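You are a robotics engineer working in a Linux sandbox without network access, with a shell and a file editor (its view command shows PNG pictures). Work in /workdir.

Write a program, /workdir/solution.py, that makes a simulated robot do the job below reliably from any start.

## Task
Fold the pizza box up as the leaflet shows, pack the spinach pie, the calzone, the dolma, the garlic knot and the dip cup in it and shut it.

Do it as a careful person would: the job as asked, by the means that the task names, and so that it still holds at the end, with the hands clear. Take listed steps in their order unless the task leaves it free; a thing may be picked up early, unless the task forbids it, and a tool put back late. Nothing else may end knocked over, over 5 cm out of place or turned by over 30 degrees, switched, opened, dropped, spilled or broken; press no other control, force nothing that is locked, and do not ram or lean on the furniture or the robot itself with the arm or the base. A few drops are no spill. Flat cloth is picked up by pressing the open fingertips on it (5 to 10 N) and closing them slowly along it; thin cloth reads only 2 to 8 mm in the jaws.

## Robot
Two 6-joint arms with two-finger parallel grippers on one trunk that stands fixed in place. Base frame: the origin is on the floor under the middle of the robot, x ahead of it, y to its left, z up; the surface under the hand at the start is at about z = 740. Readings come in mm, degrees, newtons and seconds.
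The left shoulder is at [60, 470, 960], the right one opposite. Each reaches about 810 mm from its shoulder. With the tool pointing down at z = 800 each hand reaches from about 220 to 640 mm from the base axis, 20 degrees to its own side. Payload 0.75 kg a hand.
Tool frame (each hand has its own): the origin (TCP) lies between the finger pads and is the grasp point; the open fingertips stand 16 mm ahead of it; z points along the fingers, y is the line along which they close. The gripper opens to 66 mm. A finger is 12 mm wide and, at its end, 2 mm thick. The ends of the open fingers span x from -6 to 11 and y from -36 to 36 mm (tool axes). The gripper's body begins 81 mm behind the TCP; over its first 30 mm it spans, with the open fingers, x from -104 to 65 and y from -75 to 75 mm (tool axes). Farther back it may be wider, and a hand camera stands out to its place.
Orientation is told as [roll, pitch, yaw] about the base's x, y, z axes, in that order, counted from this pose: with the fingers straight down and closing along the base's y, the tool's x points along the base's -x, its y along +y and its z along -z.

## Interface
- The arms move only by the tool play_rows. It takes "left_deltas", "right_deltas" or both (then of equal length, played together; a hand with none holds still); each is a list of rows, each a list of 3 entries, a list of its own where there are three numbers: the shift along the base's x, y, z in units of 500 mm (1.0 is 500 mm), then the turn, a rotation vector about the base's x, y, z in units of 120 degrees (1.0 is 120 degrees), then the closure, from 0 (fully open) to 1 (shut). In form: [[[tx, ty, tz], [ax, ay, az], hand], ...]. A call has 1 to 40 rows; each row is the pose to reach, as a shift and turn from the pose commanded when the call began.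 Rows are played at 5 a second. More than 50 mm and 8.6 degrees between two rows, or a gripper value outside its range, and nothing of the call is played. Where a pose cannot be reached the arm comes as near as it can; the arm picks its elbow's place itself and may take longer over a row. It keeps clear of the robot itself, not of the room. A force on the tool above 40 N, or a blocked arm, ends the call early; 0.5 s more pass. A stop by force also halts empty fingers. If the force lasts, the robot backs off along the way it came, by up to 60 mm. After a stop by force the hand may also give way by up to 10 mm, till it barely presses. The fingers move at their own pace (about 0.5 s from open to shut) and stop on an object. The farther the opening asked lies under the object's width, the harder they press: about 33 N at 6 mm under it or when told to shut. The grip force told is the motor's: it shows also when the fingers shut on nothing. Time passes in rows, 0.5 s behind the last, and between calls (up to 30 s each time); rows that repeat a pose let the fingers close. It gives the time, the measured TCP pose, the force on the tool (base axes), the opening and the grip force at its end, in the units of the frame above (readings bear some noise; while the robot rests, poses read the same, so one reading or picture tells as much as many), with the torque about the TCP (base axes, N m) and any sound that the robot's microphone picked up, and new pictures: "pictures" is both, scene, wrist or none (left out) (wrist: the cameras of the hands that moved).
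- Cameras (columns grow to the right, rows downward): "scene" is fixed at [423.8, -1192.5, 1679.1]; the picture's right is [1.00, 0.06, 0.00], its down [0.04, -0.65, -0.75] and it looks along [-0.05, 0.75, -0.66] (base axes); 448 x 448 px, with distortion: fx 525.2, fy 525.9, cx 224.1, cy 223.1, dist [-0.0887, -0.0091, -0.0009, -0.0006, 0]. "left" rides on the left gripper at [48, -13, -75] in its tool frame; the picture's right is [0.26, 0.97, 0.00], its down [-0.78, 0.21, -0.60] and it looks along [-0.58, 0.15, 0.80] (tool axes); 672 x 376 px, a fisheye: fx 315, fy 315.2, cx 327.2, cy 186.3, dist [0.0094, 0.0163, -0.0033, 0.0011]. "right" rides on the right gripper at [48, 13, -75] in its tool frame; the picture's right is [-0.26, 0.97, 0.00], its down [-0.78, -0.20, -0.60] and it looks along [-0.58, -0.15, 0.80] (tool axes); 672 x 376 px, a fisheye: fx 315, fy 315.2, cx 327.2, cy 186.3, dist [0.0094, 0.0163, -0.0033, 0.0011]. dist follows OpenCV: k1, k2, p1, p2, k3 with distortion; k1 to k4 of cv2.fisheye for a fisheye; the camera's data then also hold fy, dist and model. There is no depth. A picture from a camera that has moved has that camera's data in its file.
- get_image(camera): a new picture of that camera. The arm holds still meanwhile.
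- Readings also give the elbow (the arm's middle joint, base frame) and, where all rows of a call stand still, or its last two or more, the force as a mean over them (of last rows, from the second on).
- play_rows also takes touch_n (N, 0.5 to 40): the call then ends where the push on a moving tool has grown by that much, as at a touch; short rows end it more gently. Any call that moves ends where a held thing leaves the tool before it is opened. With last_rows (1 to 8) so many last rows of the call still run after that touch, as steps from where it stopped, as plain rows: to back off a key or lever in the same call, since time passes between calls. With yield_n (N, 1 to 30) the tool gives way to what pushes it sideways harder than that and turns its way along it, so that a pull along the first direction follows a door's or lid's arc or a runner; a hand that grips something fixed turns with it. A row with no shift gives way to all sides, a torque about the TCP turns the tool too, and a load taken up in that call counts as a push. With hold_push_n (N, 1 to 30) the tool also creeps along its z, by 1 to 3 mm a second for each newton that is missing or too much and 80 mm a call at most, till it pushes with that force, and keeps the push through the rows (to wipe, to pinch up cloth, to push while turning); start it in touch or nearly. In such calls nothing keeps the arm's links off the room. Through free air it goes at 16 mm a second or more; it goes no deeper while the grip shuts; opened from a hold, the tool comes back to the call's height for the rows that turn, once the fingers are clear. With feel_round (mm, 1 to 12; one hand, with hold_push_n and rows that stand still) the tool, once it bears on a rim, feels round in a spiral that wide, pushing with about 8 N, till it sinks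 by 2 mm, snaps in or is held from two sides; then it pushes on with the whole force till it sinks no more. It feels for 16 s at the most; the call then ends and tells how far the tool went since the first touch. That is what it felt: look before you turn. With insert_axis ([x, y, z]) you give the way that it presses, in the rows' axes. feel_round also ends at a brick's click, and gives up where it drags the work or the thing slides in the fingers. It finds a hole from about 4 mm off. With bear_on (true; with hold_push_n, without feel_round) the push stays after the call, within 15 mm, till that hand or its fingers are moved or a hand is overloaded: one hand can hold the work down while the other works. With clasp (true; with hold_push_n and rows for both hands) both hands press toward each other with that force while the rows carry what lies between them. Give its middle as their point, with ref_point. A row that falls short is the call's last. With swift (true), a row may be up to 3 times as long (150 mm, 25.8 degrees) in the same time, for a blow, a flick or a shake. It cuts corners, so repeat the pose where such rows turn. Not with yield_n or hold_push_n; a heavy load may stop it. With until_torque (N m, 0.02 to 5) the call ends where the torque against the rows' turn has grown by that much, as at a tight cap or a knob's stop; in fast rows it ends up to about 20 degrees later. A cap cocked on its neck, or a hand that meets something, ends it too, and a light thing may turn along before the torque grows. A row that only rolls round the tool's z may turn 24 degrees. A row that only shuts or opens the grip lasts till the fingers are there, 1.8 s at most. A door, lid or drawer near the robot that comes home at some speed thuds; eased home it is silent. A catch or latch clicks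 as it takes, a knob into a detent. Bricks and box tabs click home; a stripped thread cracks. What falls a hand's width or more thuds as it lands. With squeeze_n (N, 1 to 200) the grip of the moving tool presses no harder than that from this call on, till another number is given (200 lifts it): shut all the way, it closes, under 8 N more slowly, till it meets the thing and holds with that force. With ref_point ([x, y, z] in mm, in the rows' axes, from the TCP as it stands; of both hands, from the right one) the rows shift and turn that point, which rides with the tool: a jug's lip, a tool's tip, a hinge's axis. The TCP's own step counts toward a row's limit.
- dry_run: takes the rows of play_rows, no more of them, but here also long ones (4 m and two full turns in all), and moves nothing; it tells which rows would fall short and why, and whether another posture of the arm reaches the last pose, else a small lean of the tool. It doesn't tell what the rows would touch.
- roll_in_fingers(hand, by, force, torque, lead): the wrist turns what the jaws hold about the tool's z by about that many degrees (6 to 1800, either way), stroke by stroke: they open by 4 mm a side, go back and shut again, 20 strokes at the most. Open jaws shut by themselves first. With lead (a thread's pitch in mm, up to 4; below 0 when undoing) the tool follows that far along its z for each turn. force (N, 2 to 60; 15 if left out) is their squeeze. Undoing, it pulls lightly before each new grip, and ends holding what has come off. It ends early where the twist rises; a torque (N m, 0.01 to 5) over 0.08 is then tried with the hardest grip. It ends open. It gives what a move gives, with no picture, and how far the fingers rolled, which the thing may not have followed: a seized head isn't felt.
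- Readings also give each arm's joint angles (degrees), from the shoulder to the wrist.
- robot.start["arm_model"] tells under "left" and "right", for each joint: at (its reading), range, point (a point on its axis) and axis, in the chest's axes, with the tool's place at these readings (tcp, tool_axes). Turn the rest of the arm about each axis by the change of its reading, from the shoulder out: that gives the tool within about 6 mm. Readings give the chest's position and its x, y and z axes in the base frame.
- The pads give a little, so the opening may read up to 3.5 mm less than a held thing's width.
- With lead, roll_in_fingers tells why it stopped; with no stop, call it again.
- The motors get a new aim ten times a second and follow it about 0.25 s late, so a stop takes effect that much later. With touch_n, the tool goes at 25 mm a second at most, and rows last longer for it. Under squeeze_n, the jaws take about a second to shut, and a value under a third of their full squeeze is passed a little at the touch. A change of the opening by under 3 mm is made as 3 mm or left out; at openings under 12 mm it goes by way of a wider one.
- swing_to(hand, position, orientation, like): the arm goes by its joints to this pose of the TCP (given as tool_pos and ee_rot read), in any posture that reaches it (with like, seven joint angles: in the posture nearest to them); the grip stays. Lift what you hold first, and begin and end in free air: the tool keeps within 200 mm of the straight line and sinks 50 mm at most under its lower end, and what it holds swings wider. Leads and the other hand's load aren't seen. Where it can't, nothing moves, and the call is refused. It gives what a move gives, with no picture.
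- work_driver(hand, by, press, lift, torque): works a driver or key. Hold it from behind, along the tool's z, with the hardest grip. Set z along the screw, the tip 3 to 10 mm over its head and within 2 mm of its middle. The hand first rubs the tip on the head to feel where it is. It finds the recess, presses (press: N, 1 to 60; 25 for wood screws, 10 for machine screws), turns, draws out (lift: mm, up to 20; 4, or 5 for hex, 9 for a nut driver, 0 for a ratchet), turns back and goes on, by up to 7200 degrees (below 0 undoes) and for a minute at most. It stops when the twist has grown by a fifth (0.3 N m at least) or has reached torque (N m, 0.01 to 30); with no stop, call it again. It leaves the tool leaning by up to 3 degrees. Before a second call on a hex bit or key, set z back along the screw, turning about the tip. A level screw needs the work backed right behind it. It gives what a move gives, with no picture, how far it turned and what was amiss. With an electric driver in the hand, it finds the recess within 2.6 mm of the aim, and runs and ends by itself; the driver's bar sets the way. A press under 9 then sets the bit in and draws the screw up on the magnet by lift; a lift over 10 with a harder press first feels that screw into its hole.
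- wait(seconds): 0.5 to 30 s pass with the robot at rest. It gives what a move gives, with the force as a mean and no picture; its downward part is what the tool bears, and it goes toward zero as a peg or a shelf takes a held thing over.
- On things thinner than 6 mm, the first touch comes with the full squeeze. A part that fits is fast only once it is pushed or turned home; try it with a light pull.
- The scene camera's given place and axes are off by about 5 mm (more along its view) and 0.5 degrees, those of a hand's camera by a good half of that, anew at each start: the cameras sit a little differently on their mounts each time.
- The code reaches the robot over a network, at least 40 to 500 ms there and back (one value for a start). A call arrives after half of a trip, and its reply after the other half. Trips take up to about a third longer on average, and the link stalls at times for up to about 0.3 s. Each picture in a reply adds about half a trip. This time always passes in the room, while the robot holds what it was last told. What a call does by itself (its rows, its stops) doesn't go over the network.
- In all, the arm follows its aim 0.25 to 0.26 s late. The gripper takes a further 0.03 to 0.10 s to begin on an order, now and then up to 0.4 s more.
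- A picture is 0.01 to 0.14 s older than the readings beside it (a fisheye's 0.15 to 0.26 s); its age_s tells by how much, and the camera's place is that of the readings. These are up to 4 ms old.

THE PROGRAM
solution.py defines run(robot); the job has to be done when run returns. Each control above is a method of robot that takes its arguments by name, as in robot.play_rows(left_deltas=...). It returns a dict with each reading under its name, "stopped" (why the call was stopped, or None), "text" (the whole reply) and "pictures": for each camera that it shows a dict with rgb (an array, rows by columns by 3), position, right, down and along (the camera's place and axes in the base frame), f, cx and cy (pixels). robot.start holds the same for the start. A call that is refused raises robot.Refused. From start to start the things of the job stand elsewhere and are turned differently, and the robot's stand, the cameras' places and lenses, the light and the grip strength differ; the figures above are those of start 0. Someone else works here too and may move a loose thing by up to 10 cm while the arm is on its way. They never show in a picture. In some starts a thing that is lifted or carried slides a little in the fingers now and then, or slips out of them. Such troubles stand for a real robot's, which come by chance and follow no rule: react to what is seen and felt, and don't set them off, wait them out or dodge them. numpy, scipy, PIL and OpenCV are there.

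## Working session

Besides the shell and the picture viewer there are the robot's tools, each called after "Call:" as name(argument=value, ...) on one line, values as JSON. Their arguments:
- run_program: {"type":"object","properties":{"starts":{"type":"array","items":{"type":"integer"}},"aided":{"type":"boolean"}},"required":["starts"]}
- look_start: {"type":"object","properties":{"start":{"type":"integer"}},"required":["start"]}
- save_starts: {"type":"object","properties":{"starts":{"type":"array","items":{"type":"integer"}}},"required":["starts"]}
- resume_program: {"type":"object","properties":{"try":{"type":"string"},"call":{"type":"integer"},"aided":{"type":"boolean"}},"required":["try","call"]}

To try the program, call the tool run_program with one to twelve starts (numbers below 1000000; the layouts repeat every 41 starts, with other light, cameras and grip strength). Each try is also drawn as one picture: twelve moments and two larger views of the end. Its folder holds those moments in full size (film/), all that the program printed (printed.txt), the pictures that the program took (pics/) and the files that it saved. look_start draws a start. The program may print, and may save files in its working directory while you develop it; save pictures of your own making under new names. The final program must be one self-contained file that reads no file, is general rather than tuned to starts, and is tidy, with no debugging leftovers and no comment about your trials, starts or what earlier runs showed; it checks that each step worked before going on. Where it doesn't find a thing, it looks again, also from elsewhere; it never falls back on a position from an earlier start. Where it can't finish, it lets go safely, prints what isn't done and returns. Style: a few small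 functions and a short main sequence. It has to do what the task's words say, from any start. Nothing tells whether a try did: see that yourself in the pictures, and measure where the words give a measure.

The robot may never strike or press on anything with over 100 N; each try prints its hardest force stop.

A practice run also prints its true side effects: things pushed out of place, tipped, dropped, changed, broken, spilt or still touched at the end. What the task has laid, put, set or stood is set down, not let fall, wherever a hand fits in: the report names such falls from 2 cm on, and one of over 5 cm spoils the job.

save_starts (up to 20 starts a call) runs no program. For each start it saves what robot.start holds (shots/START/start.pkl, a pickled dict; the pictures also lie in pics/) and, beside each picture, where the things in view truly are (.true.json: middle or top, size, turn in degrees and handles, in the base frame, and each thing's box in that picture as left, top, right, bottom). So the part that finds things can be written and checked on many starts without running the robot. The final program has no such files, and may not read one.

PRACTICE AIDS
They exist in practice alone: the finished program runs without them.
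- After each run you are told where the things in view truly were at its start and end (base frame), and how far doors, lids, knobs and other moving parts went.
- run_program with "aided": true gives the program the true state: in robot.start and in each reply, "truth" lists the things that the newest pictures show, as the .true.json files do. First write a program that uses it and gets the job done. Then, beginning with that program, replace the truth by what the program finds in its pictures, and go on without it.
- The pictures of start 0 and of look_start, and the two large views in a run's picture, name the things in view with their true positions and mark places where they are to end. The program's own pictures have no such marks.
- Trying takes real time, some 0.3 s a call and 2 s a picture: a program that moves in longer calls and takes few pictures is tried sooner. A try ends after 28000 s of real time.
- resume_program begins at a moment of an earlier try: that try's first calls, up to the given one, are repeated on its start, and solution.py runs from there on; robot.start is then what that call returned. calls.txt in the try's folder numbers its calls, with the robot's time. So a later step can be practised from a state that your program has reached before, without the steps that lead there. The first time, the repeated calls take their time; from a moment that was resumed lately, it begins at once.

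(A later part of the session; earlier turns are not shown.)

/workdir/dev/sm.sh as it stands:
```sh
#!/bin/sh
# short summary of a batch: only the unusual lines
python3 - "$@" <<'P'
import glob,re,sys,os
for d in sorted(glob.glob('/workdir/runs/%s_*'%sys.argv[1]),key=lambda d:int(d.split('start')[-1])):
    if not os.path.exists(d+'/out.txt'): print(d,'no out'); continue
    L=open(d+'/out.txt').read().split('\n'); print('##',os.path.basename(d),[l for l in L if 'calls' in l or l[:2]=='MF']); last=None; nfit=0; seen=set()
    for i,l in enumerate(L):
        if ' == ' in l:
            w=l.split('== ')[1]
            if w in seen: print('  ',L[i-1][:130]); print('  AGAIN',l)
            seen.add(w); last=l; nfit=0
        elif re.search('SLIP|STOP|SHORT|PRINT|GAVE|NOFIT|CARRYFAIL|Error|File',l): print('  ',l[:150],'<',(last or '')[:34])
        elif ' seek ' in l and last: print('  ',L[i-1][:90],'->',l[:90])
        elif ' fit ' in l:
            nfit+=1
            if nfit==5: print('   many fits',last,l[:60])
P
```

Call:
run_program(starts=[6,7,0,2,10,11,13,14], aided=true)

```text
start 6: the program ran to its end; ended at 1488 s after 519 calls; force stops 0; side effects: none; picture: runs/069_start6/film.png
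truly, at the start (base frame, mm): pizza box middle [360.0, 45.0, 741.0], turned -5.0 degrees; spinach pie middle [592.0, 396.0, 751.0], turned -105.0 degrees; pizza box inside top [360.0, 47.0, 743.0], turned -5.0 degrees; calzone middle [573.0, 222.0, 751.0], turned -27.0 degrees; dolma middle [286.0, -213.0, 750.0], turned 4.0 degrees; garlic knot middle [409.0, -245.0, 751.0], turned 5.0 degrees; dip cup middle [233.0, 489.0, 752.0], turned 110.0 degrees; pizza box right lid wing middle [486.0, 276.0, 741.0], turned to 0.0 degrees (shut 90.0, open 0.0); pizza box lid flap middle [388.0, 393.0, 741.0], turned to 0.0 degrees (shut 90.0, open 0.0); pizza box lid middle [379.0, 282.0, 741.0], turned to 0.0 degrees (shut 90.0, open 0.0); pizza box front wall middle [350.0, -76.0, 741.0], turned to -0.0 degrees (shut 90.0, open 0.0); pizza box wall top middle [348.0, -103.0, 741.0], turned to -0.0 degrees (shut 90.0, open 0.0); pizza box inner wall middle [346.0, -131.0, 741.0], turned to 0.0 degrees (shut 90.0, open 0.0); pizza box right back ear middle [486.0, 156.0, 741.0], turned to 0.0 degrees (shut 90.0, open 0.0); pizza box left front ear middle [235.0, -67.0, 741.0], turned to -0.0 degrees (shut 90.0, open 0.0); pizza box right front ear middle [466.0, -86.0, 741.0], turned to -0.0 degrees (shut 90.0, open 0.0)
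truly, at the end (base frame, mm): pizza box inside top [384.0, -38.0, 743.0], turned 2.0 degrees; pizza box wall top middle [388.0, -133.0, 791.0], turned to 89.9 degrees (shut 90.0, open 0.0); pizza box front wall middle [388.0, -136.0, 766.0], turned to 89.4 degrees (shut 90.0, open 0.0); pizza box inner wall middle [388.0, -129.0, 766.0], turned to 89.2 degrees (shut 90.0, open 0.0); pizza box lid flap middle [388.0, -125.0, 766.0], turned to 86.2 degrees (shut 90.0, open 0.0); leaflet middle [612.0, -173.0, 873.0], turned -79.0 degrees; pizza box back wall middle [380.0, 58.0, 766.0], turned to 87.8 degrees (shut 90.0, open 0.0); pizza box lid middle [384.0, -33.0, 788.0], turned to 93.6 degrees (shut 90.0, open 0.0); pizza box left back ear middle [317.0, 51.0, 766.0], turned to 90.0 degrees (shut 90.0, open 0.0); pizza box left side middle [293.0, -43.0, 766.0], turned to 89.8 degrees (shut 90.0, open 0.0); pizza box left lid wing middle [299.0, -39.0, 769.0], turned to 95.7 degrees (shut 90.0, open 0.0)
truly, parts that move: pizza box right lid wing turns from 90 (shut) to 0 (open) degrees: 0 at the start, 0 to 161.7 on the way, 95.9 at the end; pizza box lid flap turns from 90 (shut) to 0 (open) degrees: 0 at the start, 0 to 122.9 on the way, 86.2 at the end; pizza box lid turns from 90 (shut) to 0 (open) degrees: 0 at the start, -3.1 to 93.9 on the way, 93.6 at the end; pizza box front wall turns from 90 (shut) to 0 (open) degrees: -0 at the start, -0 to 90.5 on the way, 89.4 at the end; pizza box wall top turns from 90 (shut) to 0 (open) degrees: -0 at the start, -0.1 to 97.5 on the way, 89.9 at the end; pizza box inner wall turns from 90 (shut) to 0 (open) degrees: 0 at the start, -0.2 to 110.4 on the way, 89.2 at the end; pizza box right back ear turns from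 90 (shut) to 0 (open) degrees: 0 at the start, -73.6 to 155.5 on the way, 90 at the end; pizza box left front ear turns from 90 (shut) to 0 (open) degrees: -0 at the start, -64.4 to 147.1 on the way, 89.6 at the end

start 7: the program ran to its end; ended at 1524 s after 515 calls; force stops 0; side effects: none; picture: runs/069_start7/film.png
truly, at the start (base frame, mm): pizza box middle [329.0, -4.0, 741.0], turned -159.0 degrees; spinach pie middle [297.0, 339.0, 751.0], turned -12.0 degrees; pizza box inside top [329.0, -6.0, 743.0], turned -159.0 degrees; calzone middle [447.0, 321.0, 751.0], turned 36.0 degrees; dolma middle [236.0, -330.0, 750.0], turned -56.0 degrees; garlic knot middle [285.0, -485.0, 751.0], turned 79.0 degrees; dip cup middle [531.0, 201.0, 752.0], turned -20.0 degrees; pizza box back wall middle [373.0, -117.0, 741.0], turned to -0.0 degrees (shut 90.0, open 0.0); pizza box right back ear middle [264.0, -159.0, 741.0], turned to 0.0 degrees (shut 90.0, open 0.0); pizza box lid middle [414.0, -226.0, 741.0], turned to 0.0 degrees (shut 90.0, open 0.0); pizza box right side middle [220.0, -46.0, 741.0], turned to 0.0 degrees (shut 90.0, open 0.0); pizza box right lid wing middle [316.0, -267.0, 741.0], turned to 0.0 degrees (shut 90.0, open 0.0); pizza box left back ear middle [480.0, -75.0, 741.0], turned to 0.0 degrees (shut 90.0, open 0.0); pizza box left lid wing middle [515.0, -190.0, 741.0], turned to 0.0 degrees (shut 90.0, open 0.0); pizza box left side middle [437.0, 38.0, 741.0], turned to 0.0 degrees (shut 90.0, open 0.0); pizza box wall top middle [275.0, 135.0, 741.0], turned to -0.0 degrees (shut 90.0, open 0.0)
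truly, at the end (base frame, mm): pizza box middle [404.0, 34.0, 741.0], turned -177.0 degrees; pizza box wall top middle [400.0, 128.0, 791.0], turned to 82.6 degrees (shut 90.0, open 0.0); pizza box front wall middle [400.0, 131.0, 766.0], turned to 89.5 degrees (shut 90.0, open 0.0); pizza box inner wall middle [400.0, 124.0, 767.0], turned to 96.5 degrees (shut 90.0, open 0.0); pizza box lid flap middle [400.0, 120.0, 764.0], turned to 85.8 degrees (shut 90.0, open 0.0); pizza box back wall middle [408.0, -63.0, 766.0], turned to 88.0 degrees (shut 90.0, open 0.0); pizza box lid middle [404.0, 28.0, 787.0], turned to 94.0 degrees (shut 90.0, open 0.0)
truly, parts that move: pizza box back wall turns from 90 (shut) to 0 (open) degrees: -0 at the start, -4.2 to 90.7 on the way, 88 at the end; pizza box right back ear turns from 90 (shut) to 0 (open) degrees: 0 at the start, -60.9 to 157.9 on the way, 90 at the end; pizza box lid turns from 90 (shut) to 0 (open) degrees: 0 at the start, -2 to 94 on the way, 94 at the end; pizza box right side turns from 90 (shut) to 0 (open) degrees: 0 at the start, 0 to 155.3 on the way, 89.9 at the end; pizza box right lid wing turns from 90 (shut) to 0 (open) degrees: 0 at the start, 0 to 161.5 on the way, 96.4 at the end; pizza box left back ear turns from 90 (shut) to 0 (open) degrees: 0 at the start, -74.3 to 157.5 on the way, 90 at the end; pizza box left lid wing turns from 90 (shut) to 0 (open) degrees: 0 at the start, 0 to 163.5 on the way, 97.6 at the end; pizza box left side turns from 90 (shut) to 0 (open) degrees: 0 at the start, 0 to 159.5 on the way, 90.3 at the end

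start 0: the program ran to its end; ended at 1590 s after 531 calls; force stops 1, the hardest at 40 N; side effects: none; picture: runs/069_start0/film.png
truly, at the start (base frame, mm): pizza box middle [398.0, -18.0, 741.0], turned 173.0 degrees; spinach pie middle [447.0, 289.0, 751.0], turned -113.0 degrees; pizza box inside top [398.0, -20.0, 743.0], turned 173.0 degrees; calzone middle [420.0, 380.0, 751.0], turned -29.0 degrees; dolma middle [316.0, -420.0, 750.0], turned 179.0 degrees; garlic knot middle [314.0, -585.0, 751.0], turned -111.0 degrees; dip cup middle [571.0, 173.0, 752.0], turned -172.0 degrees; pizza box right front ear middle [299.0, 118.0, 741.0], turned to -0.0 degrees (shut 90.0, open 0.0); pizza box front wall middle [414.0, 102.0, 741.0], turned to -0.0 degrees (shut 90.0, open 0.0); pizza box wall top middle [417.0, 130.0, 741.0], turned to -0.0 degrees (shut 90.0, open 0.0); pizza box inner wall middle [421.0, 157.0, 741.0], turned to 0.0 degrees (shut 90.0, open 0.0); pizza box right side middle [283.0, -3.0, 741.0], turned to 0.0 degrees (shut 90.0, open 0.0); pizza box left front ear middle [529.0, 88.0, 741.0], turned to -0.0 degrees (shut 90.0, open 0.0); pizza box left side middle [513.0, -33.0, 741.0], turned to 0.0 degrees (shut 90.0, open 0.0); pizza box right back ear middle [267.0, -123.0, 741.0], turned to 0.0 degrees (shut 90.0, open 0.0); pizza box back wall middle [382.0, -138.0, 741.0], turned to -0.0 degrees (shut 90.0, open 0.0)
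truly, at the end (base frame, mm): pizza box middle [400.0, 36.0, 741.0], turned -177.0 degrees; pizza box wall top middle [395.0, 129.0, 791.0], turned to 89.0 degrees (shut 90.0, open 0.0); pizza box front wall middle [395.0, 133.0, 766.0], turned to 89.4 degrees (shut 90.0, open 0.0); pizza box inner wall middle [395.0, 126.0, 767.0], turned to 90.2 degrees (shut 90.0, open 0.0); pizza box lid flap middle [395.0, 121.0, 764.0], turned to 86.0 degrees (shut 90.0, open 0.0); pizza box back wall middle [406.0, -61.0, 766.0], turned to 88.2 degrees (shut 90.0, open 0.0); pizza box lid middle [401.0, 30.0, 787.0], turned to 93.9 degrees (shut 90.0, open 0.0)
truly, parts that move: pizza box right front ear turns from 90 (shut) to 0 (open) degrees: -0 at the start, -61.8 to 147.6 on the way, 89.6 at the end; pizza box front wall turns from 90 (shut) to 0 (open) degrees: -0 at the start, -0 to 90.6 on the way, 89.4 at the end; pizza box wall top turns from 90 (shut) to 0 (open) degrees: -0 at the start, -0 to 97.4 on the way, 89 at the end; pizza box inner wall turns from 90 (shut) to 0 (open) degrees: 0 at the start, 0 to 109.6 on the way, 90.2 at the end; pizza box right side turns from 90 (shut) to 0 (open) degrees: 0 at the start, 0 to 155.6 on the way, 89.6 at the end; pizza box left front ear turns from 90 (shut) to 0 (open) degrees: -0 at the start, -75.7 to 148.8 on the way, 89.6 at the end; pizza box left side turns from 90 (shut) to 0 (open) degrees: 0 at the start, 0 to 159.9 on the way, 90 at the end; pizza box right back ear turns from 90 (shut) to 0 (open) degrees: 0 at the start, -61.8 to 158.5 on the way, 90.1 at the end

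start 2: the program ran to its end; ended at 1537 s after 493 calls; force stops 0; side effects: none; picture: runs/069_start2/film.png
truly, at the start (base frame, mm): pizza box middle [424.0, -93.0, 741.0], turned 10.0 degrees; spinach pie middle [465.0, 349.0, 751.0], turned 19.0 degrees; pizza box inside top [424.0, -91.0, 743.0], turned 10.0 degrees; calzone middle [365.0, 438.0, 751.0], turned -133.0 degrees; dolma middle [399.0, -416.0, 750.0], turned 166.0 degrees; garlic knot middle [533.0, -368.0, 751.0], turned -11.0 degrees; dip cup middle [581.0, 284.0, 752.0], turned 60.0 degrees; pizza box left lid wing middle [278.0, 126.0, 741.0], turned to 0.0 degrees (shut 90.0, open 0.0); pizza box lid middle [383.0, 141.0, 741.0], turned to 0.0 degrees (shut 90.0, open 0.0); pizza box left front ear middle [331.0, -233.0, 741.0], turned to -0.0 degrees (shut 90.0, open 0.0); pizza box back wall middle [403.0, 27.0, 741.0], turned to -0.0 degrees (shut 90.0, open 0.0); pizza box left back ear middle [289.0, 6.0, 741.0], turned to 0.0 degrees (shut 90.0, open 0.0); pizza box front wall middle [445.0, -212.0, 741.0], turned to -0.0 degrees (shut 90.0, open 0.0); pizza box wall top middle [450.0, -240.0, 741.0], turned to -0.0 degrees (shut 90.0, open 0.0); pizza box left side middle [310.0, -113.0, 741.0], turned to 0.0 degrees (shut 90.0, open 0.0); pizza box inner wall middle [454.0, -267.0, 741.0], turned to 0.0 degrees (shut 90.0, open 0.0)
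truly, at the end (base frame, mm): pizza box middle [400.0, -130.0, 742.0], turned -1.0 degrees; spinach pie middle [410.0, 386.0, 751.0], turned 90.0 degrees; pizza box inside top [400.0, -128.0, 743.0], turned -1.0 degrees; calzone middle [365.0, 438.0, 751.0], turned -133.0 degrees; dolma middle [399.0, -451.0, 750.0], turned -179.0 degrees; garlic knot middle [477.0, -452.0, 751.0], turned -11.0 degrees; dip cup middle [492.0, 385.0, 752.0], turned 91.0 degrees; pizza box wall top middle [398.0, -223.0, 790.0], turned to 91.3 degrees (shut 90.0, open 0.0); pizza box lid flap middle [408.0, 206.0, 760.0], turned to 67.6 degrees (shut 90.0, open 0.0); pizza box front wall middle [398.0, -227.0, 766.0], turned to 89.4 degrees (shut 90.0, open 0.0); pizza box inner wall middle [398.0, -220.0, 766.0], turned to 87.8 degrees (shut 90.0, open 0.0); pizza box lid middle [406.0, 107.0, 741.0], turned to 0.0 degrees (shut 90.0, open 0.0); pizza box right lid wing middle [490.0, 109.0, 761.0], turned to 98.2 degrees (shut 90.0, open 0.0); pizza box left lid wing middle [300.0, 113.0, 742.0], turned to 0.3 degrees (shut 90.0, open 0.0); pizza box left side middle [309.0, -128.0, 766.0], turned to 90.7 degrees (shut 90.0, open 0.0); pizza box right side middle [492.0, -132.0, 766.0], turned to 89.9 degrees (shut 90.0, open 0.0)
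truly, parts that move: pizza box left lid wing turns from 90 (shut) to 0 (open) degrees: 0 at the start, 0 to 1.5 on the way, 0.3 at the end; pizza box lid turns from 90 (shut) to 0 (open) degrees: 0 at the start, -0.1 to 2.7 on the way, 0 at the end; pizza box left front ear turns from 90 (shut) to 0 (open) degrees: -0 at the start, -77.3 to 147.2 on the way, 89.6 at the end; pizza box back wall turns from 90 (shut) to 0 (open) degrees: -0 at the start, -3.1 to 0.3 on the way, -0.1 at the end; pizza box left back ear turns from 90 (shut) to 0 (open) degrees: 0 at the start, -77.2 to 157.6 on the way, 93.6 at the end; pizza box front wall turns from 90 (shut) to 0 (open) degrees: -0 at the start, -0 to 90.5 on the way, 89.4 at the end; pizza box wall top turns from 90 (shut) to 0 (open) degrees: -0 at the start, -0 to 98 on the way, 91.3 at the end; pizza box left side turns from 90 (shut) to 0 (open) degrees: 0 at the start, 0 to 160.4 on the way, 90.7 at the end

start 10: the program ran to its end; ended at 1542 s after 533 calls; force stops 0; side effects: none; picture: runs/069_start10/film.png
truly, at the start (base frame, mm): pizza box middle [324.0, -11.0, 741.0], turned -149.0 degrees; spinach pie middle [342.0, 233.0, 751.0], turned -12.0 degrees; pizza box inside top [325.0, -13.0, 743.0], turned -149.0 degrees; calzone middle [482.0, 317.0, 751.0], turned -69.0 degrees; dolma middle [238.0, -278.0, 750.0], turned 97.0 degrees; garlic knot middle [418.0, -456.0, 751.0], turned -29.0 degrees; dip cup middle [504.0, 146.0, 752.0], turned -90.0 degrees; pizza box left front ear middle [361.0, 153.0, 741.0], turned to -0.0 degrees (shut 90.0, open 0.0); pizza box front wall middle [262.0, 93.0, 741.0], turned to -0.0 degrees (shut 90.0, open 0.0); pizza box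 wall top middle [248.0, 117.0, 741.0], turned to -0.0 degrees (shut 90.0, open 0.0); pizza box left side middle [424.0, 48.0, 741.0], turned to 0.0 degrees (shut 90.0, open 0.0); pizza box inner wall middle [234.0, 140.0, 741.0], turned to 0.0 degrees (shut 90.0, open 0.0); pizza box right back ear middle [287.0, -175.0, 741.0], turned to 0.0 degrees (shut 90.0, open 0.0); pizza box back wall middle [387.0, -115.0, 741.0], turned to -0.0 degrees (shut 90.0, open 0.0); pizza box right side middle [225.0, -71.0, 741.0], turned to 0.0 degrees (shut 90.0, open 0.0); pizza box right front ear middle [162.0, 34.0, 741.0], turned to -0.0 degrees (shut 90.0, open 0.0)
truly, at the end (base frame, mm): pizza box middle [404.0, 37.0, 741.0], turned -177.0 degrees; pizza box wall top middle [400.0, 131.0, 791.0], turned to 85.3 degrees (shut 90.0, open 0.0); pizza box front wall middle [400.0, 134.0, 766.0], turned to 89.4 degrees (shut 90.0, open 0.0); pizza box inner wall middle [400.0, 127.0, 767.0], turned to 93.9 degrees (shut 90.0, open 0.0); pizza box lid flap middle [400.0, 122.0, 769.0], turned to 86.8 degrees (shut 90.0, open 0.0); pizza box back wall middle [408.0, -60.0, 766.0], turned to 87.5 degrees (shut 90.0, open 0.0); pizza box lid middle [404.0, 30.0, 790.0], turned to 92.8 degrees (shut 90.0, open 0.0)
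truly, parts that move: pizza box left front ear turns from 90 (shut) to 0 (open) degrees: -0 at the start, -74.4 to 148.9 on the way, 89.6 at the end; pizza box front wall turns from 90 (shut) to 0 (open) degrees: -0 at the start, -0 to 90.6 on the way, 89.4 at the end; pizza box wall top turns from 90 (shut) to 0 (open) degrees: -0 at the start, -0 to 97.4 on the way, 85.3 at the end; pizza box left side turns from 90 (shut) to 0 (open) degrees: 0 at the start, 0 to 159.6 on the way, 89.8 at the end; pizza box inner wall turns from 90 (shut) to 0 (open) degrees: 0 at the start, -0.1 to 109.5 on the way, 93.9 at the end; pizza box right back ear turns from 90 (shut) to 0 (open) degrees: 0 at the start, -64.1 to 157.5 on the way, 89.9 at the end; pizza box back wall turns from 90 (shut) to 0 (open) degrees: -0 at the start, -2.2 to 90.7 on the way, 87.5 at the end; pizza box right side turns from 90 (shut) to 0 (open) degrees: 0 at the start, 0 to 156.3 on the way, 89.8 at the end

start 11: the program ran to its end; ended at 1522 s after 575 calls; force stops 1, the hardest at 40 N; side effects: none; picture: runs/069_start11/film.png
truly, at the start (base frame, mm): pizza box middle [434.0, 74.0, 741.0], turned -161.0 degrees; spinach pie middle [351.0, 392.0, 751.0], turned -57.0 degrees; pizza box inside top [434.0, 72.0, 743.0], turned -161.0 degrees; calzone middle [315.0, 310.0, 751.0], turned 176.0 degrees; dolma middle [665.0, -366.0, 750.0], turned -13.0 degrees; garlic knot middle [357.0, -465.0, 751.0], turned -100.0 degrees; dip cup middle [610.0, 393.0, 752.0], turned 83.0 degrees; pizza box inner wall middle [377.0, 241.0, 741.0], turned to 0.0 degrees (shut 90.0, open 0.0); pizza box wall top middle [386.0, 215.0, 741.0], turned to -0.0 degrees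 (shut 90.0, open 0.0); pizza box front wall middle [395.0, 189.0, 741.0], turned to -0.0 degrees (shut 90.0, open 0.0); pizza box right front ear middle [285.0, 152.0, 741.0], turned to -0.0 degrees (shut 90.0, open 0.0); pizza box left front ear middle [504.0, 227.0, 741.0], turned to -0.0 degrees (shut 90.0, open 0.0); pizza box right side middle [324.0, 36.0, 741.0], turned to 0.0 degrees (shut 90.0, open 0.0); pizza box left side middle [544.0, 111.0, 741.0], turned to 0.0 degrees (shut 90.0, open 0.0); pizza box right back ear middle [363.0, -78.0, 741.0], turned to 0.0 degrees (shut 90.0, open 0.0); pizza box right lid wing middle [410.0, -188.0, 741.0], turned to 0.0 degrees (shut 90.0, open 0.0)
truly, at the end (base frame, mm): pizza box middle [407.0, 28.0, 741.0], turned -179.0 degrees; pizza box inside top [407.0, 27.0, 743.0], turned -179.0 degrees; pizza box wall top middle [404.0, 122.0, 791.0], turned to 88.7 degrees (shut 90.0, open 0.0); pizza box front wall middle [404.0, 125.0, 766.0], turned to 89.4 degrees (shut 90.0, open 0.0); pizza box inner wall middle [404.0, 118.0, 767.0], turned to 90.5 degrees (shut 90.0, open 0.0); pizza box lid flap middle [404.0, 114.0, 764.0], turned to 85.8 degrees (shut 90.0, open 0.0); pizza box back wall middle [409.0, -69.0, 766.0], turned to 88.0 degrees (shut 90.0, open 0.0)
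truly, parts that move: pizza box inner wall turns from 90 (shut) to 0 (open) degrees: 0 at the start, 0 to 110.3 on the way, 90.5 at the end; pizza box wall top turns from 90 (shut) to 0 (open) degrees: -0 at the start, -0 to 98.1 on the way, 88.7 at the end; pizza box front wall turns from 90 (shut) to 0 (open) degrees: -0 at the start, -0 to 90.5 on the way, 89.4 at the end; pizza box right front ear turns from 90 (shut) to 0 (open) degrees: -0 at the start, -65.3 to 147.2 on the way, 89.6 at the end; pizza box left front ear turns from 90 (shut) to 0 (open) degrees: -0 at the start, -75.5 to 147.6 on the way, 89.6 at the end; pizza box right side turns from 90 (shut) to 0 (open) degrees: 0 at the start, 0 to 156.7 on the way, 90 at the end; pizza box left side turns from 90 (shut) to 0 (open) degrees: 0 at the start, 0 to 159.9 on the way, 90.6 at the end; pizza box right back ear turns from 90 (shut) to 0 (open) degrees: 0 at the start, -65.3 to 158.2 on the way, 89.7 at the end

start 13: the program ran to its end; ended at 1113 s after 444 calls; force stops 1, the hardest at 40 N; side effects: none; picture: runs/069_start13/film.png
truly, at the start (base frame, mm): pizza box middle [450.0, 120.0, 741.0], turned 159.0 degrees; spinach pie middle [388.0, 413.0, 751.0], turned -156.0 degrees; pizza box inside top [449.0, 118.0, 743.0], turned 159.0 degrees; calzone middle [539.0, 420.0, 751.0], turned 38.0 degrees; dolma middle [263.0, -266.0, 750.0], turned 171.0 degrees; garlic knot middle [387.0, -412.0, 751.0], turned 159.0 degrees; dip cup middle [416.0, 506.0, 752.0], turned -161.0 degrees; pizza box right front ear middle [385.0, 275.0, 741.0], turned to -0.0 degrees (shut 90.0, open 0.0); pizza box wall top middle [503.0, 259.0, 741.0], turned to -0.0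 degrees (shut 90.0, open 0.0); pizza box inner wall middle [512.0, 285.0, 741.0], turned to 0.0 degrees (shut 90.0, open 0.0); pizza box front wall middle [493.0, 233.0, 741.0], turned to -0.0 degrees (shut 90.0, open 0.0); pizza box right side middle [341.0, 160.0, 741.0], turned to 0.0 degrees (shut 90.0, open 0.0); pizza box right lid wing middle [266.0, -68.0, 741.0], turned to 0.0 degrees (shut 90.0, open 0.0); pizza box right back ear middle [299.0, 47.0, 741.0], turned to 0.0 degrees (shut 90.0, open 0.0); pizza box lid middle [367.0, -102.0, 741.0], turned to 0.0 degrees (shut 90.0, open 0.0); pizza box back wall middle [407.0, 6.0, 741.0], turned to -0.0 degrees (shut 90.0, open 0.0)
truly, at the end (base frame, mm): pizza box middle [360.0, 144.0, 741.0], turned -179.0 degrees; spinach pie middle [350.0, 467.0, 751.0], turned 0.0 degrees; pizza box inside top [360.0, 142.0, 743.0], turned -179.0 degrees; calzone middle [493.0, 466.0, 751.0], turned 3.0 degrees; dolma middle [323.0, -383.0, 750.0], turned 0.0 degrees; garlic knot middle [387.0, -412.0, 751.0], turned 159.0 degrees; dip cup middle [416.0, 506.0, 752.0], turned -161.0 degrees; pizza box inner wall middle [355.0, 317.0, 764.0], turned to 3.8 degrees (shut 90.0, open 0.0); pizza box wall top middle [356.0, 292.0, 751.0], turned to 14.0 degrees (shut 90.0, open 0.0); pizza box left front ear middle [420.0, 240.0, 766.0], turned to 87.9 degrees (shut 90.0, open 0.0); pizza box lid flap middle [368.0, -205.0, 742.0], turned to 0.2 degrees (shut 90.0, open 0.0); pizza box front wall middle [357.0, 265.0, 746.0], turned to 9.6 degrees (shut 90.0, open 0.0); pizza box right front ear middle [295.0, 237.0, 766.0], turned to 87.7 degrees (shut 90.0, open 0.0); pizza box lid middle [365.0, -93.0, 742.0],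 turned to -0.0 degrees (shut 90.0, open 0.0); pizza box right lid wing middle [259.0, -99.0, 742.0], turned to 0.2 degrees (shut 90.0, open 0.0); pizza box left lid wing middle [472.0, -94.0, 742.0], turned to 0.1 degrees (shut 90.0, open 0.0)
truly, parts that move: pizza box right front ear turns from 90 (shut) to 0 (open) degrees: -0 at the start, -64.9 to 147.6 on the way, 87.7 at the end; pizza box wall top turns from 90 (shut) to 0 (open) degrees: -0 at the start, -0 to 33.8 on the way, 14 at the end; pizza box inner wall turns from 90 (shut) to 0 (open) degrees: 0 at the start, 0 to 16 on the way, 3.8 at the end; pizza box front wall turns from 90 (shut) to 0 (open) degrees: -0 at the start, -0.1 to 26 on the way, 9.6 at the end; pizza box right side turns from 90 (shut) to 0 (open) degrees: 0 at the start, 0 to 156.6 on the way, 90.1 at the end; pizza box right lid wing turns from 90 (shut) to 0 (open) degrees: 0 at the start, 0 to 0.2 on the way, 0.2 at the end; pizza box right back ear turns from 90 (shut) to 0 (open) degrees: 0 at the start, -64.9 to 158.3 on the way, 94 at the end; pizza box lid turns from 90 (shut) to 0 (open) degrees: 0 at the start, -0.2 to 2.9 on the way, -0 at the end

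start 14: the program ran to its end; ended at 1475 s after 468 calls; force stops 0; side effects: none; picture: runs/069_start14/film.png
truly, at the start (base frame, mm): pizza box middle [260.0, -4.0, 741.0], turned 163.0 degrees; spinach pie middle [329.0, 370.0, 751.0], turned 160.0 degrees; pizza box inside top [260.0, -6.0, 743.0], turned 163.0 degrees; calzone middle [419.0, 217.0, 751.0], turned -58.0 degrees; dolma middle [280.0, -402.0, 750.0], turned -136.0 degrees; garlic knot middle [334.0, -511.0, 751.0], turned -165.0 degrees; dip cup middle [227.0, 317.0, 752.0], turned -99.0 degrees; pizza box wall top middle [303.0, 138.0, 741.0], turned to -0.0 degrees (shut 90.0, open 0.0); pizza box front wall middle [295.0, 112.0, 741.0], turned to -0.0 degrees (shut 90.0, open 0.0); pizza box left back ear middle [336.0, -154.0, 741.0], turned to 0.0 degrees (shut 90.0, open 0.0); pizza box inner wall middle [311.0, 165.0, 741.0], turned to 0.0 degrees (shut 90.0, open 0.0); pizza box left front ear middle [407.0, 79.0, 741.0], turned to -0.0 degrees (shut 90.0, open 0.0); pizza box left lid wing middle [292.0, -265.0, 741.0], turned to 0.0 degrees (shut 90.0, open 0.0); pizza box right front ear middle [185.0, 146.0, 741.0], turned to -0.0 degrees (shut 90.0, open 0.0); pizza box left side middle [371.0, -38.0, 741.0], turned to 0.0 degrees (shut 90.0, open 0.0); pizza box back wall middle [225.0, -120.0, 741.0], turned to -0.0 degrees (shut 90.0, open 0.0)
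truly, at the end (base frame, mm): pizza box middle [399.0, 35.0, 741.0], turned -178.0 degrees; pizza box inside top [399.0, 33.0, 743.0], turned -178.0 degrees; pizza box wall top middle [395.0, 128.0, 791.0], turned to 89.2 degrees (shut 90.0, open 0.0); pizza box front wall middle [395.0, 132.0, 766.0], turned to 89.4 degrees (shut 90.0, open 0.0); pizza box inner wall middle [395.0, 125.0, 766.0], turned to 89.9 degrees (shut 90.0, open 0.0); pizza box lid flap middle [395.0, 120.0, 770.0], turned to 87.0 degrees (shut 90.0, open 0.0); pizza box back wall middle [403.0, -63.0, 766.0], turned to 87.5 degrees (shut 90.0, open 0.0); pizza box lid middle [399.0, 28.0, 790.0], turned to 92.6 degrees (shut 90.0, open 0.0)
truly, parts that move: pizza box wall top turns from 90 (shut) to 0 (open) degrees: -0 at the start, -0 to 93.4 on the way, 89.2 at the end; pizza box front wall turns from 90 (shut) to 0 (open) degrees: -0 at the start, -0 to 90.6 on the way, 89.4 at the end; pizza box left back ear turns from 90 (shut) to 0 (open) degrees: 0 at the start, -72.1 to 157.2 on the way, 89.9 at the end; pizza box inner wall turns from 90 (shut) to 0 (open) degrees: 0 at the start, 0 to 109.6 on the way, 89.9 at the end; pizza box left front ear turns from 90 (shut) to 0 (open) degrees: -0 at the start, -72.2 to 148.2 on the way, 89.6 at the end; pizza box left lid wing turns from 90 (shut) to 0 (open) degrees: 0 at the start, 0 to 160 on the way, 95.2 at the end; pizza box right front ear turns from 90 (shut) to 0 (open) degrees: -0 at the start, -63.3 to 147.4 on the way, 89.6 at the end; pizza box left side turns from 90 (shut) to 0 (open) degrees: 0 at the start, 0 to 158.9 on the way, 90.6 at the end
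```

```bash
cd /workdir; sh dev/sm.sh 069
```

```text
## 069_start0 ['MF 64 0.0 0.0 0.0 0.0', '531 calls 1035 s real']
   121 SLIP [31 13 7.] < 111 == fold the near side up
   127 SLIP [29 12 7.] < 111 == fold the near side up
   271 STOP stopped in row 4 (right hand): the force on the tool passed its limit at 40 N (the readings are from after the < 261 == roll the front wall in
   PRINT roll the front wall in: stopped in row 4 (right hand): the force on the tool passed its limit at 40 N (the readings are from after the stop); th < 261 == roll the front wall in
   280 fit 559 0.000 [355 141 1.] [ 4.9 -1.4 -0.1] fw=3/1 wt=-3/0 iw=-1/0
  AGAIN 280 == roll the front wall in
## 069_start2 ['MF 56 0.0 0.0 0.0 0.0', '493 calls 1018 s real']
   381 SLIP [ 40 -14 11.] < 356 == fold the near wing up
   399 fit 479 0.000 [401 135 1.] [ 3.8 0.2 -0 ] Nwg=2/1
  AGAIN 399 == fold the near wing up
   421 fit 477 0.000 [401 135 1.] [3.6 0.4 0.1] Nwg=2/1
  AGAIN 421 == fold the near wing up
   443 fit 476 0.000 [402 133 1.] [ 3.7 0.5 -0 ] Nwg=2/0
  AGAIN 443 == fold the near wing up
   465 fit 482 0.000 [403 132 1.] [3.8 0.6 0.1] Nwg=2/0
  AGAIN 465 == fold the near wing up
   475 SLIP [ 39 -14 10.] < 465 == fold the near wing up
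   GAVE UP could not fold the near wing up in 5 tries < 465 == fold the near wing up
## 069_start6 ['MF 59 0.0 0.0 0.0 0.106', '519 calls 1022 s real']
   PRINT pack the spinach pie: the box has been moved < 430 == pack the spinach pie
   448 fit 499 0.001 [383 45 -5.] [2.2 5.7 0.5]
  AGAIN 448 == pack the spinach pie
## 069_start7 ['MF 64 0.0 0.0 0.0 0.0', '515 calls 1012 s real']
   many fits 17 == bring the blank within reach 140 fit 412 0.000 [401 135 1.] [-1.3 -0.4 0 ]
   280 STOP stopped in row 11 (left hand): the held thing left the tool; the commanded pose is now the measured one < 263 == roll the front wall in
## 069_start10 ['MF 68 0.0 0.0 0.0 0.0', '533 calls 1042 s real']
   88 NOFIT 81 0.117 [400 135 0.] [ 47.9 17.1 -16.9] < 17 == bring the blank within reach
   many fits 17 == bring the blank within reach 140 fit 516 0.001 [401 133 0.] [ 1.7 -1.7 0.2]
   280 STOP stopped in row 12 (left hand): the held thing left the tool; the commanded pose is now the measured one < 263 == roll the front wall in
## 069_start11 ['MF 82 0.002 0.002 0.002 0.002', '575 calls 1066 s real']
   many fits 17 == bring the blank within reach 112 fit 388 0.000 [402 134 1.] [-5 5.3 0.3]
   129 STOP stopped in row 28 (left hand): the force on the tool passed its limit at 40 N (the readings are from after the < 112 == fold the near side up
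   PRINT fold the near side up: stopped in row 28 (left hand): the force on the tool passed its limit at 40 N (the readings are from after the stop); the < 112 == fold the near side up
   138 fit 413 0.001 [420 132 -4.] [-4.2 5 0.3] ns=79/77 nfe=16/-13 nbe=-15/-13
  AGAIN 138 == fold the near side up
   many fits 138 == fold the near side up 210 fit 440 0.001 [402 135 -1.] [-4.1 4.8 0.7] ns=95/94 nfe=
## 069_start13 ['MF 58 0.0 0.0 0.0 0.0', '444 calls 747 s real']
   many fits 17 == bring the blank within reach 138 fit 2046 0.001 [405 135 -1.] [ 1.7 -0.9 0.1]
   157 STOP stopped in row 6 (left hand): the force on the tool passed its limit at 40 N (the readings are from after the  < 141 == fold the near side up
   PRINT fold the near side up: stopped in row 6 (left hand): the force on the tool passed its limit at 40 N (the readings are from after the stop); the  < 141 == fold the near side up
   166 fit 459 0.001 [405 134 -1.] [ 2.1 -0.9 -0.2] ns=17/16 nfe=1/0 nbe=0/0
  AGAIN 166 == fold the near side up
   322 SLIP [ -2 -11 2.] < 312 == roll the front wall in
   328 SLIP [ -3 -12 2.] < 312 == roll the front wall in
   334 SLIP [ -4 -15 3.] < 312 == roll the front wall in
   PRINT roll the front wall in: the finger slips off the edge < 312 == roll the front wall in
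   340 fit 525 0.001 [360 134 1.] [ 2 -1.5 -0.1] fw=5/1 wt=6/13 iw=3/3
  AGAIN 340 == roll the front wall in
   350 SLIP [ -6 -15 2.] < 340 == roll the front wall in
   355 SLIP [ -5 -12 1.] < 340 == roll the front wall in
   355 SLIP [ -5 -12 1.] < 340 == roll the front wall in
   355 SLIP [ -5 -12 1.] < 340 == roll the front wall in
   360 SLIP [ -5 -12 1.] < 340 == roll the front wall in
   360 SLIP [ -5 -12 1.] < 340 == roll the front wall in
   360 SLIP [ -5 -12 1.] < 340 == roll the front wall in
   PRINT roll the front wall in: the finger slips off the edge < 340 == roll the front wall in
   366 fit 519 0.000 [361 137 1.] [ 1.9 -1.4 -0.1] fw=9/6 wt=7/14 iw=5/4
  AGAIN 366 == roll the front wall in
   376 SLIP [ -6 -18 -1.] < 366 == roll the front wall in
   381 SLIP [ -5 -13 2.] < 366 == roll the front wall in
   381 SLIP [ -5 -13 2.] < 366 == roll the front wall in
   381 SLIP [ -5 -13 2.] < 366 == roll the front wall in
   386 SLIP [ -4 -13 0.] < 366 == roll the front wall in
   386 SLIP [ -4 -13 0.] < 366 == roll the front wall in
   386 SLIP [ -4 -13 0.] < 366 == roll the front wall in
   PRINT roll the front wall in: the finger slips off the edge < 366 == roll the front wall in
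   392 fit 526 0.000 [361 140 1.] [ 2 -1.6 -0 ] fw=10/8 wt=8/14 iw=6/4
  AGAIN 392 == roll the front wall in
   402 SLIP [ -7 -16 -1.] < 392 == roll the front wall in
   407 SLIP [ -5 -13 1.] < 392 == roll the front wall in
   407 SLIP [ -5 -13 1.] < 392 == roll the front wall in
   407 SLIP [ -5 -13 1.] < 392 == roll the front wall in
   412 SLIP [ -7 -12 1.] < 392 == roll the front wall in
   412 SLIP [ -7 -12 1.] < 392 == roll the front wall in
   412 SLIP [ -7 -12 1.] < 392 == roll the front wall in
   PRINT roll the front wall in: the finger slips off the edge < 392 == roll the front wall in
   418 fit 520 0.001 [361 140 1.] [ 2 -1.3 -0.1] fw=12/9 wt=8/14 iw=6/4
  AGAIN 418 == roll the front wall in
   427 SLIP [ -4 -12 1.] < 418 == roll the front wall in
   427 SLIP [ -4 -12 1.] < 418 == roll the front wall in
   427 SLIP [ -4 -12 1.] < 418 == roll the front wall in
   432 SLIP [ -6 -12 -0.] < 418 == roll the front wall in
   432 SLIP [ -6 -12 -0.] < 418 == roll the front wall in
   432 SLIP [ -6 -12 -0.] < 418 == roll the front wall in
   438 SLIP [ -6 -17 0.] < 418 == roll the front wall in
   PRINT roll the front wall in: the finger slips off the edge < 418 == roll the front wall in
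   GAVE UP could not roll the front wall in in 5 tries < 418 == roll the front wall in
## 069_start14 ['MF 54 0.0 0.0 0.0 0.0', '468 calls 972 s real']
```

```bash
cd /workdir; cat dev/fl.py; python3 dev/fl.py 069 'near wing'; awk '$1>=356 && $1<=400' runs/069_start2/log.txt | head -70
```

```text
import glob,re,sys
import numpy as np
rows={}
for d in sorted(glob.glob('/workdir/runs/%s_*'%sys.argv[1]),key=lambda d:int(d.split('start')[-1])):
    O=[l for l in open(d+'/out.txt').read().split('\n')]
    marks=[(int(l.split()[0]),l.split('== ')[1],i) for i,l in enumerate(O) if ' == ' in l and l[0].isdigit()]+[(9999,'',len(O))]
    L=[l for l in open(d+'/log.txt').read().split('\n') if l and l[0]!=' ']
    for (a,w,i),(b,_,j) in zip(marks,marks[1:]):
        m=re.match('fold the (.*) up',w)
        if not m: continue
        who='F' if 'side' in w else 'K'
        P=[]
        for l in L:
            n=int(l.split()[0])
            if a<n<=b and l.split()[1]==who:
                g,e,f=[np.array(x.split(),float) for x in re.findall(r'\[(.*?)\]',l)]
                if abs(f[:2]).max()>=1 and f[2]!=-10: P.append(e.round().astype(int))
        res=re.findall(r'(?:ns|fs|Fwg|Nwg|flap)=\S+',[l for l in O[i:j] if ' fit ' in l][-1]) if any(' fit ' in l for l in O[i:j]) else ''
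        rows.setdefault(m[1],[]).append('%3s '%d.split('start')[-1]+' '.join('%12s'%str(p.tolist()).replace(' ','') for p in P)+' '+' '.join(res))
for k,v in rows.items():
    if len(sys.argv)>2 and k not in sys.argv[2:]: continue
    print(k); print('\n'.join(v))
near wing
  0    [3,-3,-1]    [-1,1,-1]      [2,0,3]     [5,-3,0]    [3,-1,-3] Nwg=99/100
  2   [-3,-5,-5]  [40,-14,11]    [0,-4,-2]  [-3,-1,-12]   [34,-15,6]   [-2,-6,-3]    [3,-8,-2] Nwg=2/1
  2   [-4,-6,-5]   [10,-2,-2]   [34,-15,6]   [-2,-7,-5]    [3,-8,-2] Nwg=2/1
  2   [-5,-5,-6]  [-3,-1,-13]   [36,-16,7]   [-2,-6,-4]    [3,-7,-2] Nwg=2/0
  2   [-5,-6,-6]  [-4,-1,-14]   [36,-15,7]   [-1,-6,-4]    [3,-7,-2] Nwg=2/0
  2   [-6,-5,-7]  [39,-14,10]   [-1,-4,-1]  [-3,-1,-12]   [34,-14,8]   [-2,-5,-4]    [3,-8,-1] Nwg=2/0
  6    [1,-4,-2]      [0,0,0]      [0,0,2]     [2,-4,0]      [5,0,0] Nwg=96/97
  7    [1,-4,-1]      [0,0,1]      [0,0,1]     [3,-4,0]      [4,0,0] Nwg=97/97
 10    [3,-3,-1]     [0,-1,0]      [0,0,2]     [3,-2,0]    [3,-1,-1] Nwg=97/98
 11    [4,-5,-2]    [-1,0,-1]      [0,1,1]     [2,-4,0]      [3,0,0] Nwg=95/96
 14    [1,-4,-1]      [0,0,1]      [1,0,3]     [3,-5,0]      [4,0,0] Nwg=96/97
357 F [354 191 80.] e[0.4 0 1.3] F[0 0 0.] w0.0 
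359 F [354 191 20.] e[ 0.1 -0.2 0.6] F[0 0 0.] w0.0 
360 F [354 191 4.] e[-2.9 2.8 -2 ] F[ 0 0 -10.] w0.0 
362 K [356 -89 80.] e[ 1 -0.9 -0.5] F[0 0 0.] w0.0 
364 K [356 -89 20.] e[-0.2 -0.6 -0 ] F[0 0 0.] w0.0 
365 K [356 -89 4.] e[-2.3 -3 -1.9] F[ 0 0 -10.] w0.0 
367 F [408 184 4.] e[-1.6 1.3 -1.8] F[ 3 -0 -10.] w0.0 
367 K [408 -96 4.] e[-3.1 -0.7 -2.5] F[ 3 -1 -10.] w0.0 
368 F [408 184 29.] e[ 0.4 0.5 -0.9] F[0 0 0.] w0.0 
368 K [408 -96 29.] e[ 1.2 -0.3 -1.5] F[0 0 0.] w0.0 
369 F [ 0 170 170.] e[ 2 -1.3 2 ] F[0 0 0.] w66.1 
370 K [ 0 -330 170.] e[ 0.8 -0.1 -1.2] F[0 0 0.] w66.1 
372 F [ 27 -230 80.] e[-1.1 -0.6 -0.8] F[0 0 0.] w50.0 
374 F [ 27 -230 20.] e[-0.3 -0.5 0.1] F[0 0 0.] w50.0 
375 F [ 27 -230 4.] e[-0.5 -0.1 0 ] F[ 0 0 -22.] w50.0 
377 K [-104 -255 24.] e[-0.4 -1.4 1.9] F[0 0 0.] w58.1 
378 K [-104 -255 12.] e[-0.7 -1.7 0.8] F[0 0 0.] w58.1 
378 F [ 27 -230 4.] e[-0.4 -0.3 0 ] F[ 0 0 -22.] w50.0 
379 K [-104 -255 4.] e[-3.8 -5.4 -5.5] F[ 0 0 -7.] w58.1 
379 F [ 27 -230 4.] e[-0.4 -0.3 0 ] F[ 0 0 -22.] w50.0 
380 K [ -98 -255 4.] e[-3 -5.3 -4.8] F[16 -0 -4.] w60.5 
380 F [ 27 -230 4.] e[-0.3 0.4 -0.3] F[ -9 -0 -22.] w50.0 
381 K [ -98 -260 15.] e[ 39.8 -13.9 11 ] F[17 -0 3.] w58.1 
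381 F [ 27 -230 4.] e[-0.4 0.3 -0.2] F[ -9 0 -22.] w50.0 
382 K [-110 -260 26.] e[ 0.4 -1.2 -0.9] F[0 0 0.] w58.1 
382 F [ 27 -230 4.] e[-0.4 -0.3 0 ] F[ 0 0 -22.] w50.0 
383 K [-107 -260 19.] e[-0.2 -2 -1.6] F[0 0 0.] w58.1 
384 K [-107 -260 7.] e[ 0.1 -1.6 -1.4] F[0 0 0.] w58.1 
384 F [ 27 -230 4.] e[-0.4 -0.3 0 ] F[ 0 0 -22.] w50.0 
385 K [-107 -260 -1.] e[-0.4 -3.4 -2.5] F[ 0 0 -7.] w57.7 
385 F [ 27 -230 4.] e[-0.3 -0.3 0 ] F[ 0 0 -22.] w50.0 
386 K [-101 -260 -1.] e[-0.4 -3.6 -2.4] F[16 -0 -4.] w60.2 
386 F [ 27 -230 4.] e[-0.3 0.3 -0.3] F[ -9 -0 -22.] w50.0 
387 K [ -98 -264 12.] e[ -3.1 -1 -12.5] F[17 -0 3.] w60.5 
387 F [ 27 -230 4.] e[-0.4 0.2 -0.3] F[ -9 0 -22.] w50.0 
388 K [ -93 -264 21.] e[ 34.5 -14.9 6.5] F[16 -0 -1.] w58.1 
388 F [ 27 -230 4.] e[-0.3 0.2 -0.2] F[ -9 0 -22.] w50.0 
389 K [-110 -264 24.] e[ 2.9 0.5 -0.3] F[0 0 0.] w58.1 
389 F [ 27 -230 4.] e[-0.1 -0.5 -0.1] F[ 0 0 -22.] w50.0 
390 K [-107 -269 20.] e[ 1.2 -0.8 1.5] F[0 0 0.] w60.9 
391 K [-107 -269 8.] e[ 1.4 -1 1.1] F[0 0 0.] w60.9 
391 F [ 27 -230 4.] e[-0.1 -0.5 0 ] F[ 0 0 -22.] w50.0 
392 K [-107 -269 -0.] e[-1.4 -4.7 -3.7] F[ 0 0 -7.] w60.9 
392 F [ 27 -230 4.] e[-0.1 -0.5 -0.1] F[ 0 0 -22.] w50.0 
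393 K [-100 -269 -0.] e[-1.5 -5.5 -3.4] F[16 -0 -4.] w61.2 
393 F [ 27 -230 4.] e[ 0 0.1 -0.4] F[ -9 -0 -22.] w50.0 
394 K [ -61 -274 5.] e[ 2.8 -8 -1.5] F[ 3 -0 -8.] w20.6 
394 F [ 27 -230 4.] e[ 0.2 -0.5 -0.2] F[ -2 -0 -22.] w50.0 
396 K [ -82 -274 57.] e[ 0.4 -0.1 0.3] F[0 0 0.] w20.3 
396 F [ 27 -230 4.] e[ 0.2 -0.7 -0 ] F[ 0 0 -22.] w50.0 
397 K [ 0 -330 170.] e[ 0 -0.3 0.4] F[0 0 0.] w66.1 
398 F [ 0 170 170.] e[0.3 1.5 0.7] F[0 0 0.] w66.1 
400 F [ 27 -230 80.] e[-5.1 1.4 -5.9] F[0 0 0.] w50.0 
```

```bash
cd /workdir; awk '$1>=312 && $1<=362' runs/069_start13/log.txt | grep ' F \[' | head -70; echo; awk '$1>=263 && $1<=282' runs/069_start7/log.txt | grep ' F \['
```

```text
318 F [ -0 175 24.] e[-1.5 -1.2 -0.5] F[0 0 0.] w58.0 
319 F [ -0 175 12.] e[-1.1 -0.8 -0.9] F[0 0 0.] w58.0 
320 F [ -0 175 4.] e[-3.3 0.7 -0.8] F[ 0 0 -7.] w58.0 
321 F [ -0 169 4.] e[-2.9 -1.4 -0.6] F[ 0 -14 -4.] w60.8 
322 F [ -3 157 40.] e[ -2.1 -11.3 2.1] F[ -0 -14 -5.] w59.1 
323 F [ -3 177 43.] e[ 0.2 -1.3 1.3] F[0 0 0.] w57.7 
324 F [ -3 174 23.] e[-1.8 1.2 -0.1] F[0 0 0.] w57.7 
325 F [ -3 174 11.] e[-3.5 1 -0.5] F[0 0 0.] w57.7 
326 F [ -3 174 3.] e[-4.6 1.5 -0.2] F[ 0 0 -7.] w57.7 
327 F [ -3 168 3.] e[-5.1 -4.4 0.1] F[ 0 -14 -4.] w60.2 
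328 F [ -8 153 41.] e[ -3.2 -12.4 1.7] F[ -0 -14 -5.] w58.5 
329 F [ -8 172 43.] e[ 0.6 -1.8 1.1] F[0 0 0.] w57.7 
330 F [ -8 169 24.] e[ 0.4 -0.7 0.8] F[0 0 0.] w57.7 
331 F [ -8 169 12.] e[-0.3 -1 0.7] F[0 0 0.] w57.7 
332 F [ -8 169 4.] e[-2.5 0.2 -0.3] F[ 0 0 -7.] w57.7 
333 F [ -8 163 4.] e[-2 -0.3 -0.1] F[ 0 -14 -4.] w60.5 
334 F [-10 153 40.] e[ -4.3 -15.3 2.5] F[ -0 -14 -5.] w58.8 
335 F [-10 172 43.] e[ 0.3 -1.1 1.3] F[0 0 0.] w58.0 
336 F [348 312 87.] e[ 0.2 -0.1 0.1] F[0 0 0.] w66.1 
338 F [ -0 170 170.] e[0.3 1.4 1.3] F[0 0 0.] w66.1 
346 F [ 0 175 24.] e[0.8 0.5 0.1] F[0 0 0.] w58.0 
347 F [ 0 175 12.] e[0.3 0.1 0.5] F[0 0 0.] w58.0 
348 F [ 0 175 4.] e[-2.3 0.7 -0.7] F[ 0 0 -7.] w58.0 
349 F [ 0 169 4.] e[-3.6 -6.6 -0.5] F[ -0 -14 -4.] w59.9 
350 F [ -4 153 41.] e[ -5.5 -15.4 2.4] F[ -0 -14 -5.] w58.5 
351 F [ -4 172 43.] e[ 0.4 -1.7 1.8] F[0 0 0.] w58.0 
352 F [ -4 169 24.] e[0.6 0.4 1.5] F[0 0 0.] w58.0 
353 F [ -4 169 12.] e[ 0.4 -1.1 1.2] F[0 0 0.] w58.0 
354 F [ -4 169 4.] e[-2.7 0.6 -0.3] F[ 0 0 -7.] w58.0 
355 F [ -4 163 4.] e[ -5.2 -12.4 0.8] F[ -0 -14 -4.] w58.8 
356 F [ -4 172 43.] e[0.5 0.5 1.7] F[0 0 0.] w58.0 
357 F [ -4 169 24.] e[-1.4 0.5 1.8] F[0 0 0.] w58.0 
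358 F [ -4 169 12.] e[-1.4 1.1 0.2] F[0 0 0.] w58.0 
359 F [ -4 169 4.] e[-3 2 -0.1] F[ 0 0 -7.] w58.0 
360 F [ -4 163 4.] e[ -5.5 -11.8 0.7] F[ -0 -14 -4.] w58.8 
361 F [ -4 172 43.] e[ 1.5 0.2 -0.2] F[0 0 0.] w58.0 
362 F [355 313 87.] e[-0.5 1.1 -0.8] F[0 0 0.] w66.1 

269 F [ -0 175 24.] e[-0.4 -1.5 2 ] F[0 0 0.] w57.8 
270 F [ -0 175 12.] e[ 0.1 -0.9 0.8] F[0 0 0.] w57.8 
271 F [ -0 175 4.] e[-3.3 1.8 -2.4] F[ 0 0 -7.] w57.8 
272 F [ -0 169 4.] e[-3.6 -0.1 -2 ] F[ -0 -14 -4.] w60.2 
273 F [ -4 159 39.] e[-0.3 -2.8 0.8] F[ 0 -14 -5.] w59.7 
274 F [ -4 148 49.] e[-4.1 -6.5 -2.1] F[ -0 -12 -9.] w58.9 
275 F [ -4 178 41.] e[ 0.1 0.3 -0.1] F[0 0 0.] w57.8 
276 F [ -0 196 0.] e[-2.8 0.7 -0.8] F[0 0 0.] w0.0 
277 F [ 0 143 74.] e[-0.4 0.5 0 ] F[-0 -2 0.] w0.0 
278 F [ 0 103 65.] e[-1.1 -1.9 0.2] F[-0 -2 -2.] w60.8 
279 F [ 0 80 43.] e[-1.4 1.6 -2.1] F[ 0 -0 -4.] w54.3 
281 F [-0 85 11.] e[0.5 1.4 2.1] F[-0 4 -2.] w27.3 
282 F [-0 85 3.] e[1.8 0 2.6] F[ 0 0 -7.] w27.3 
```

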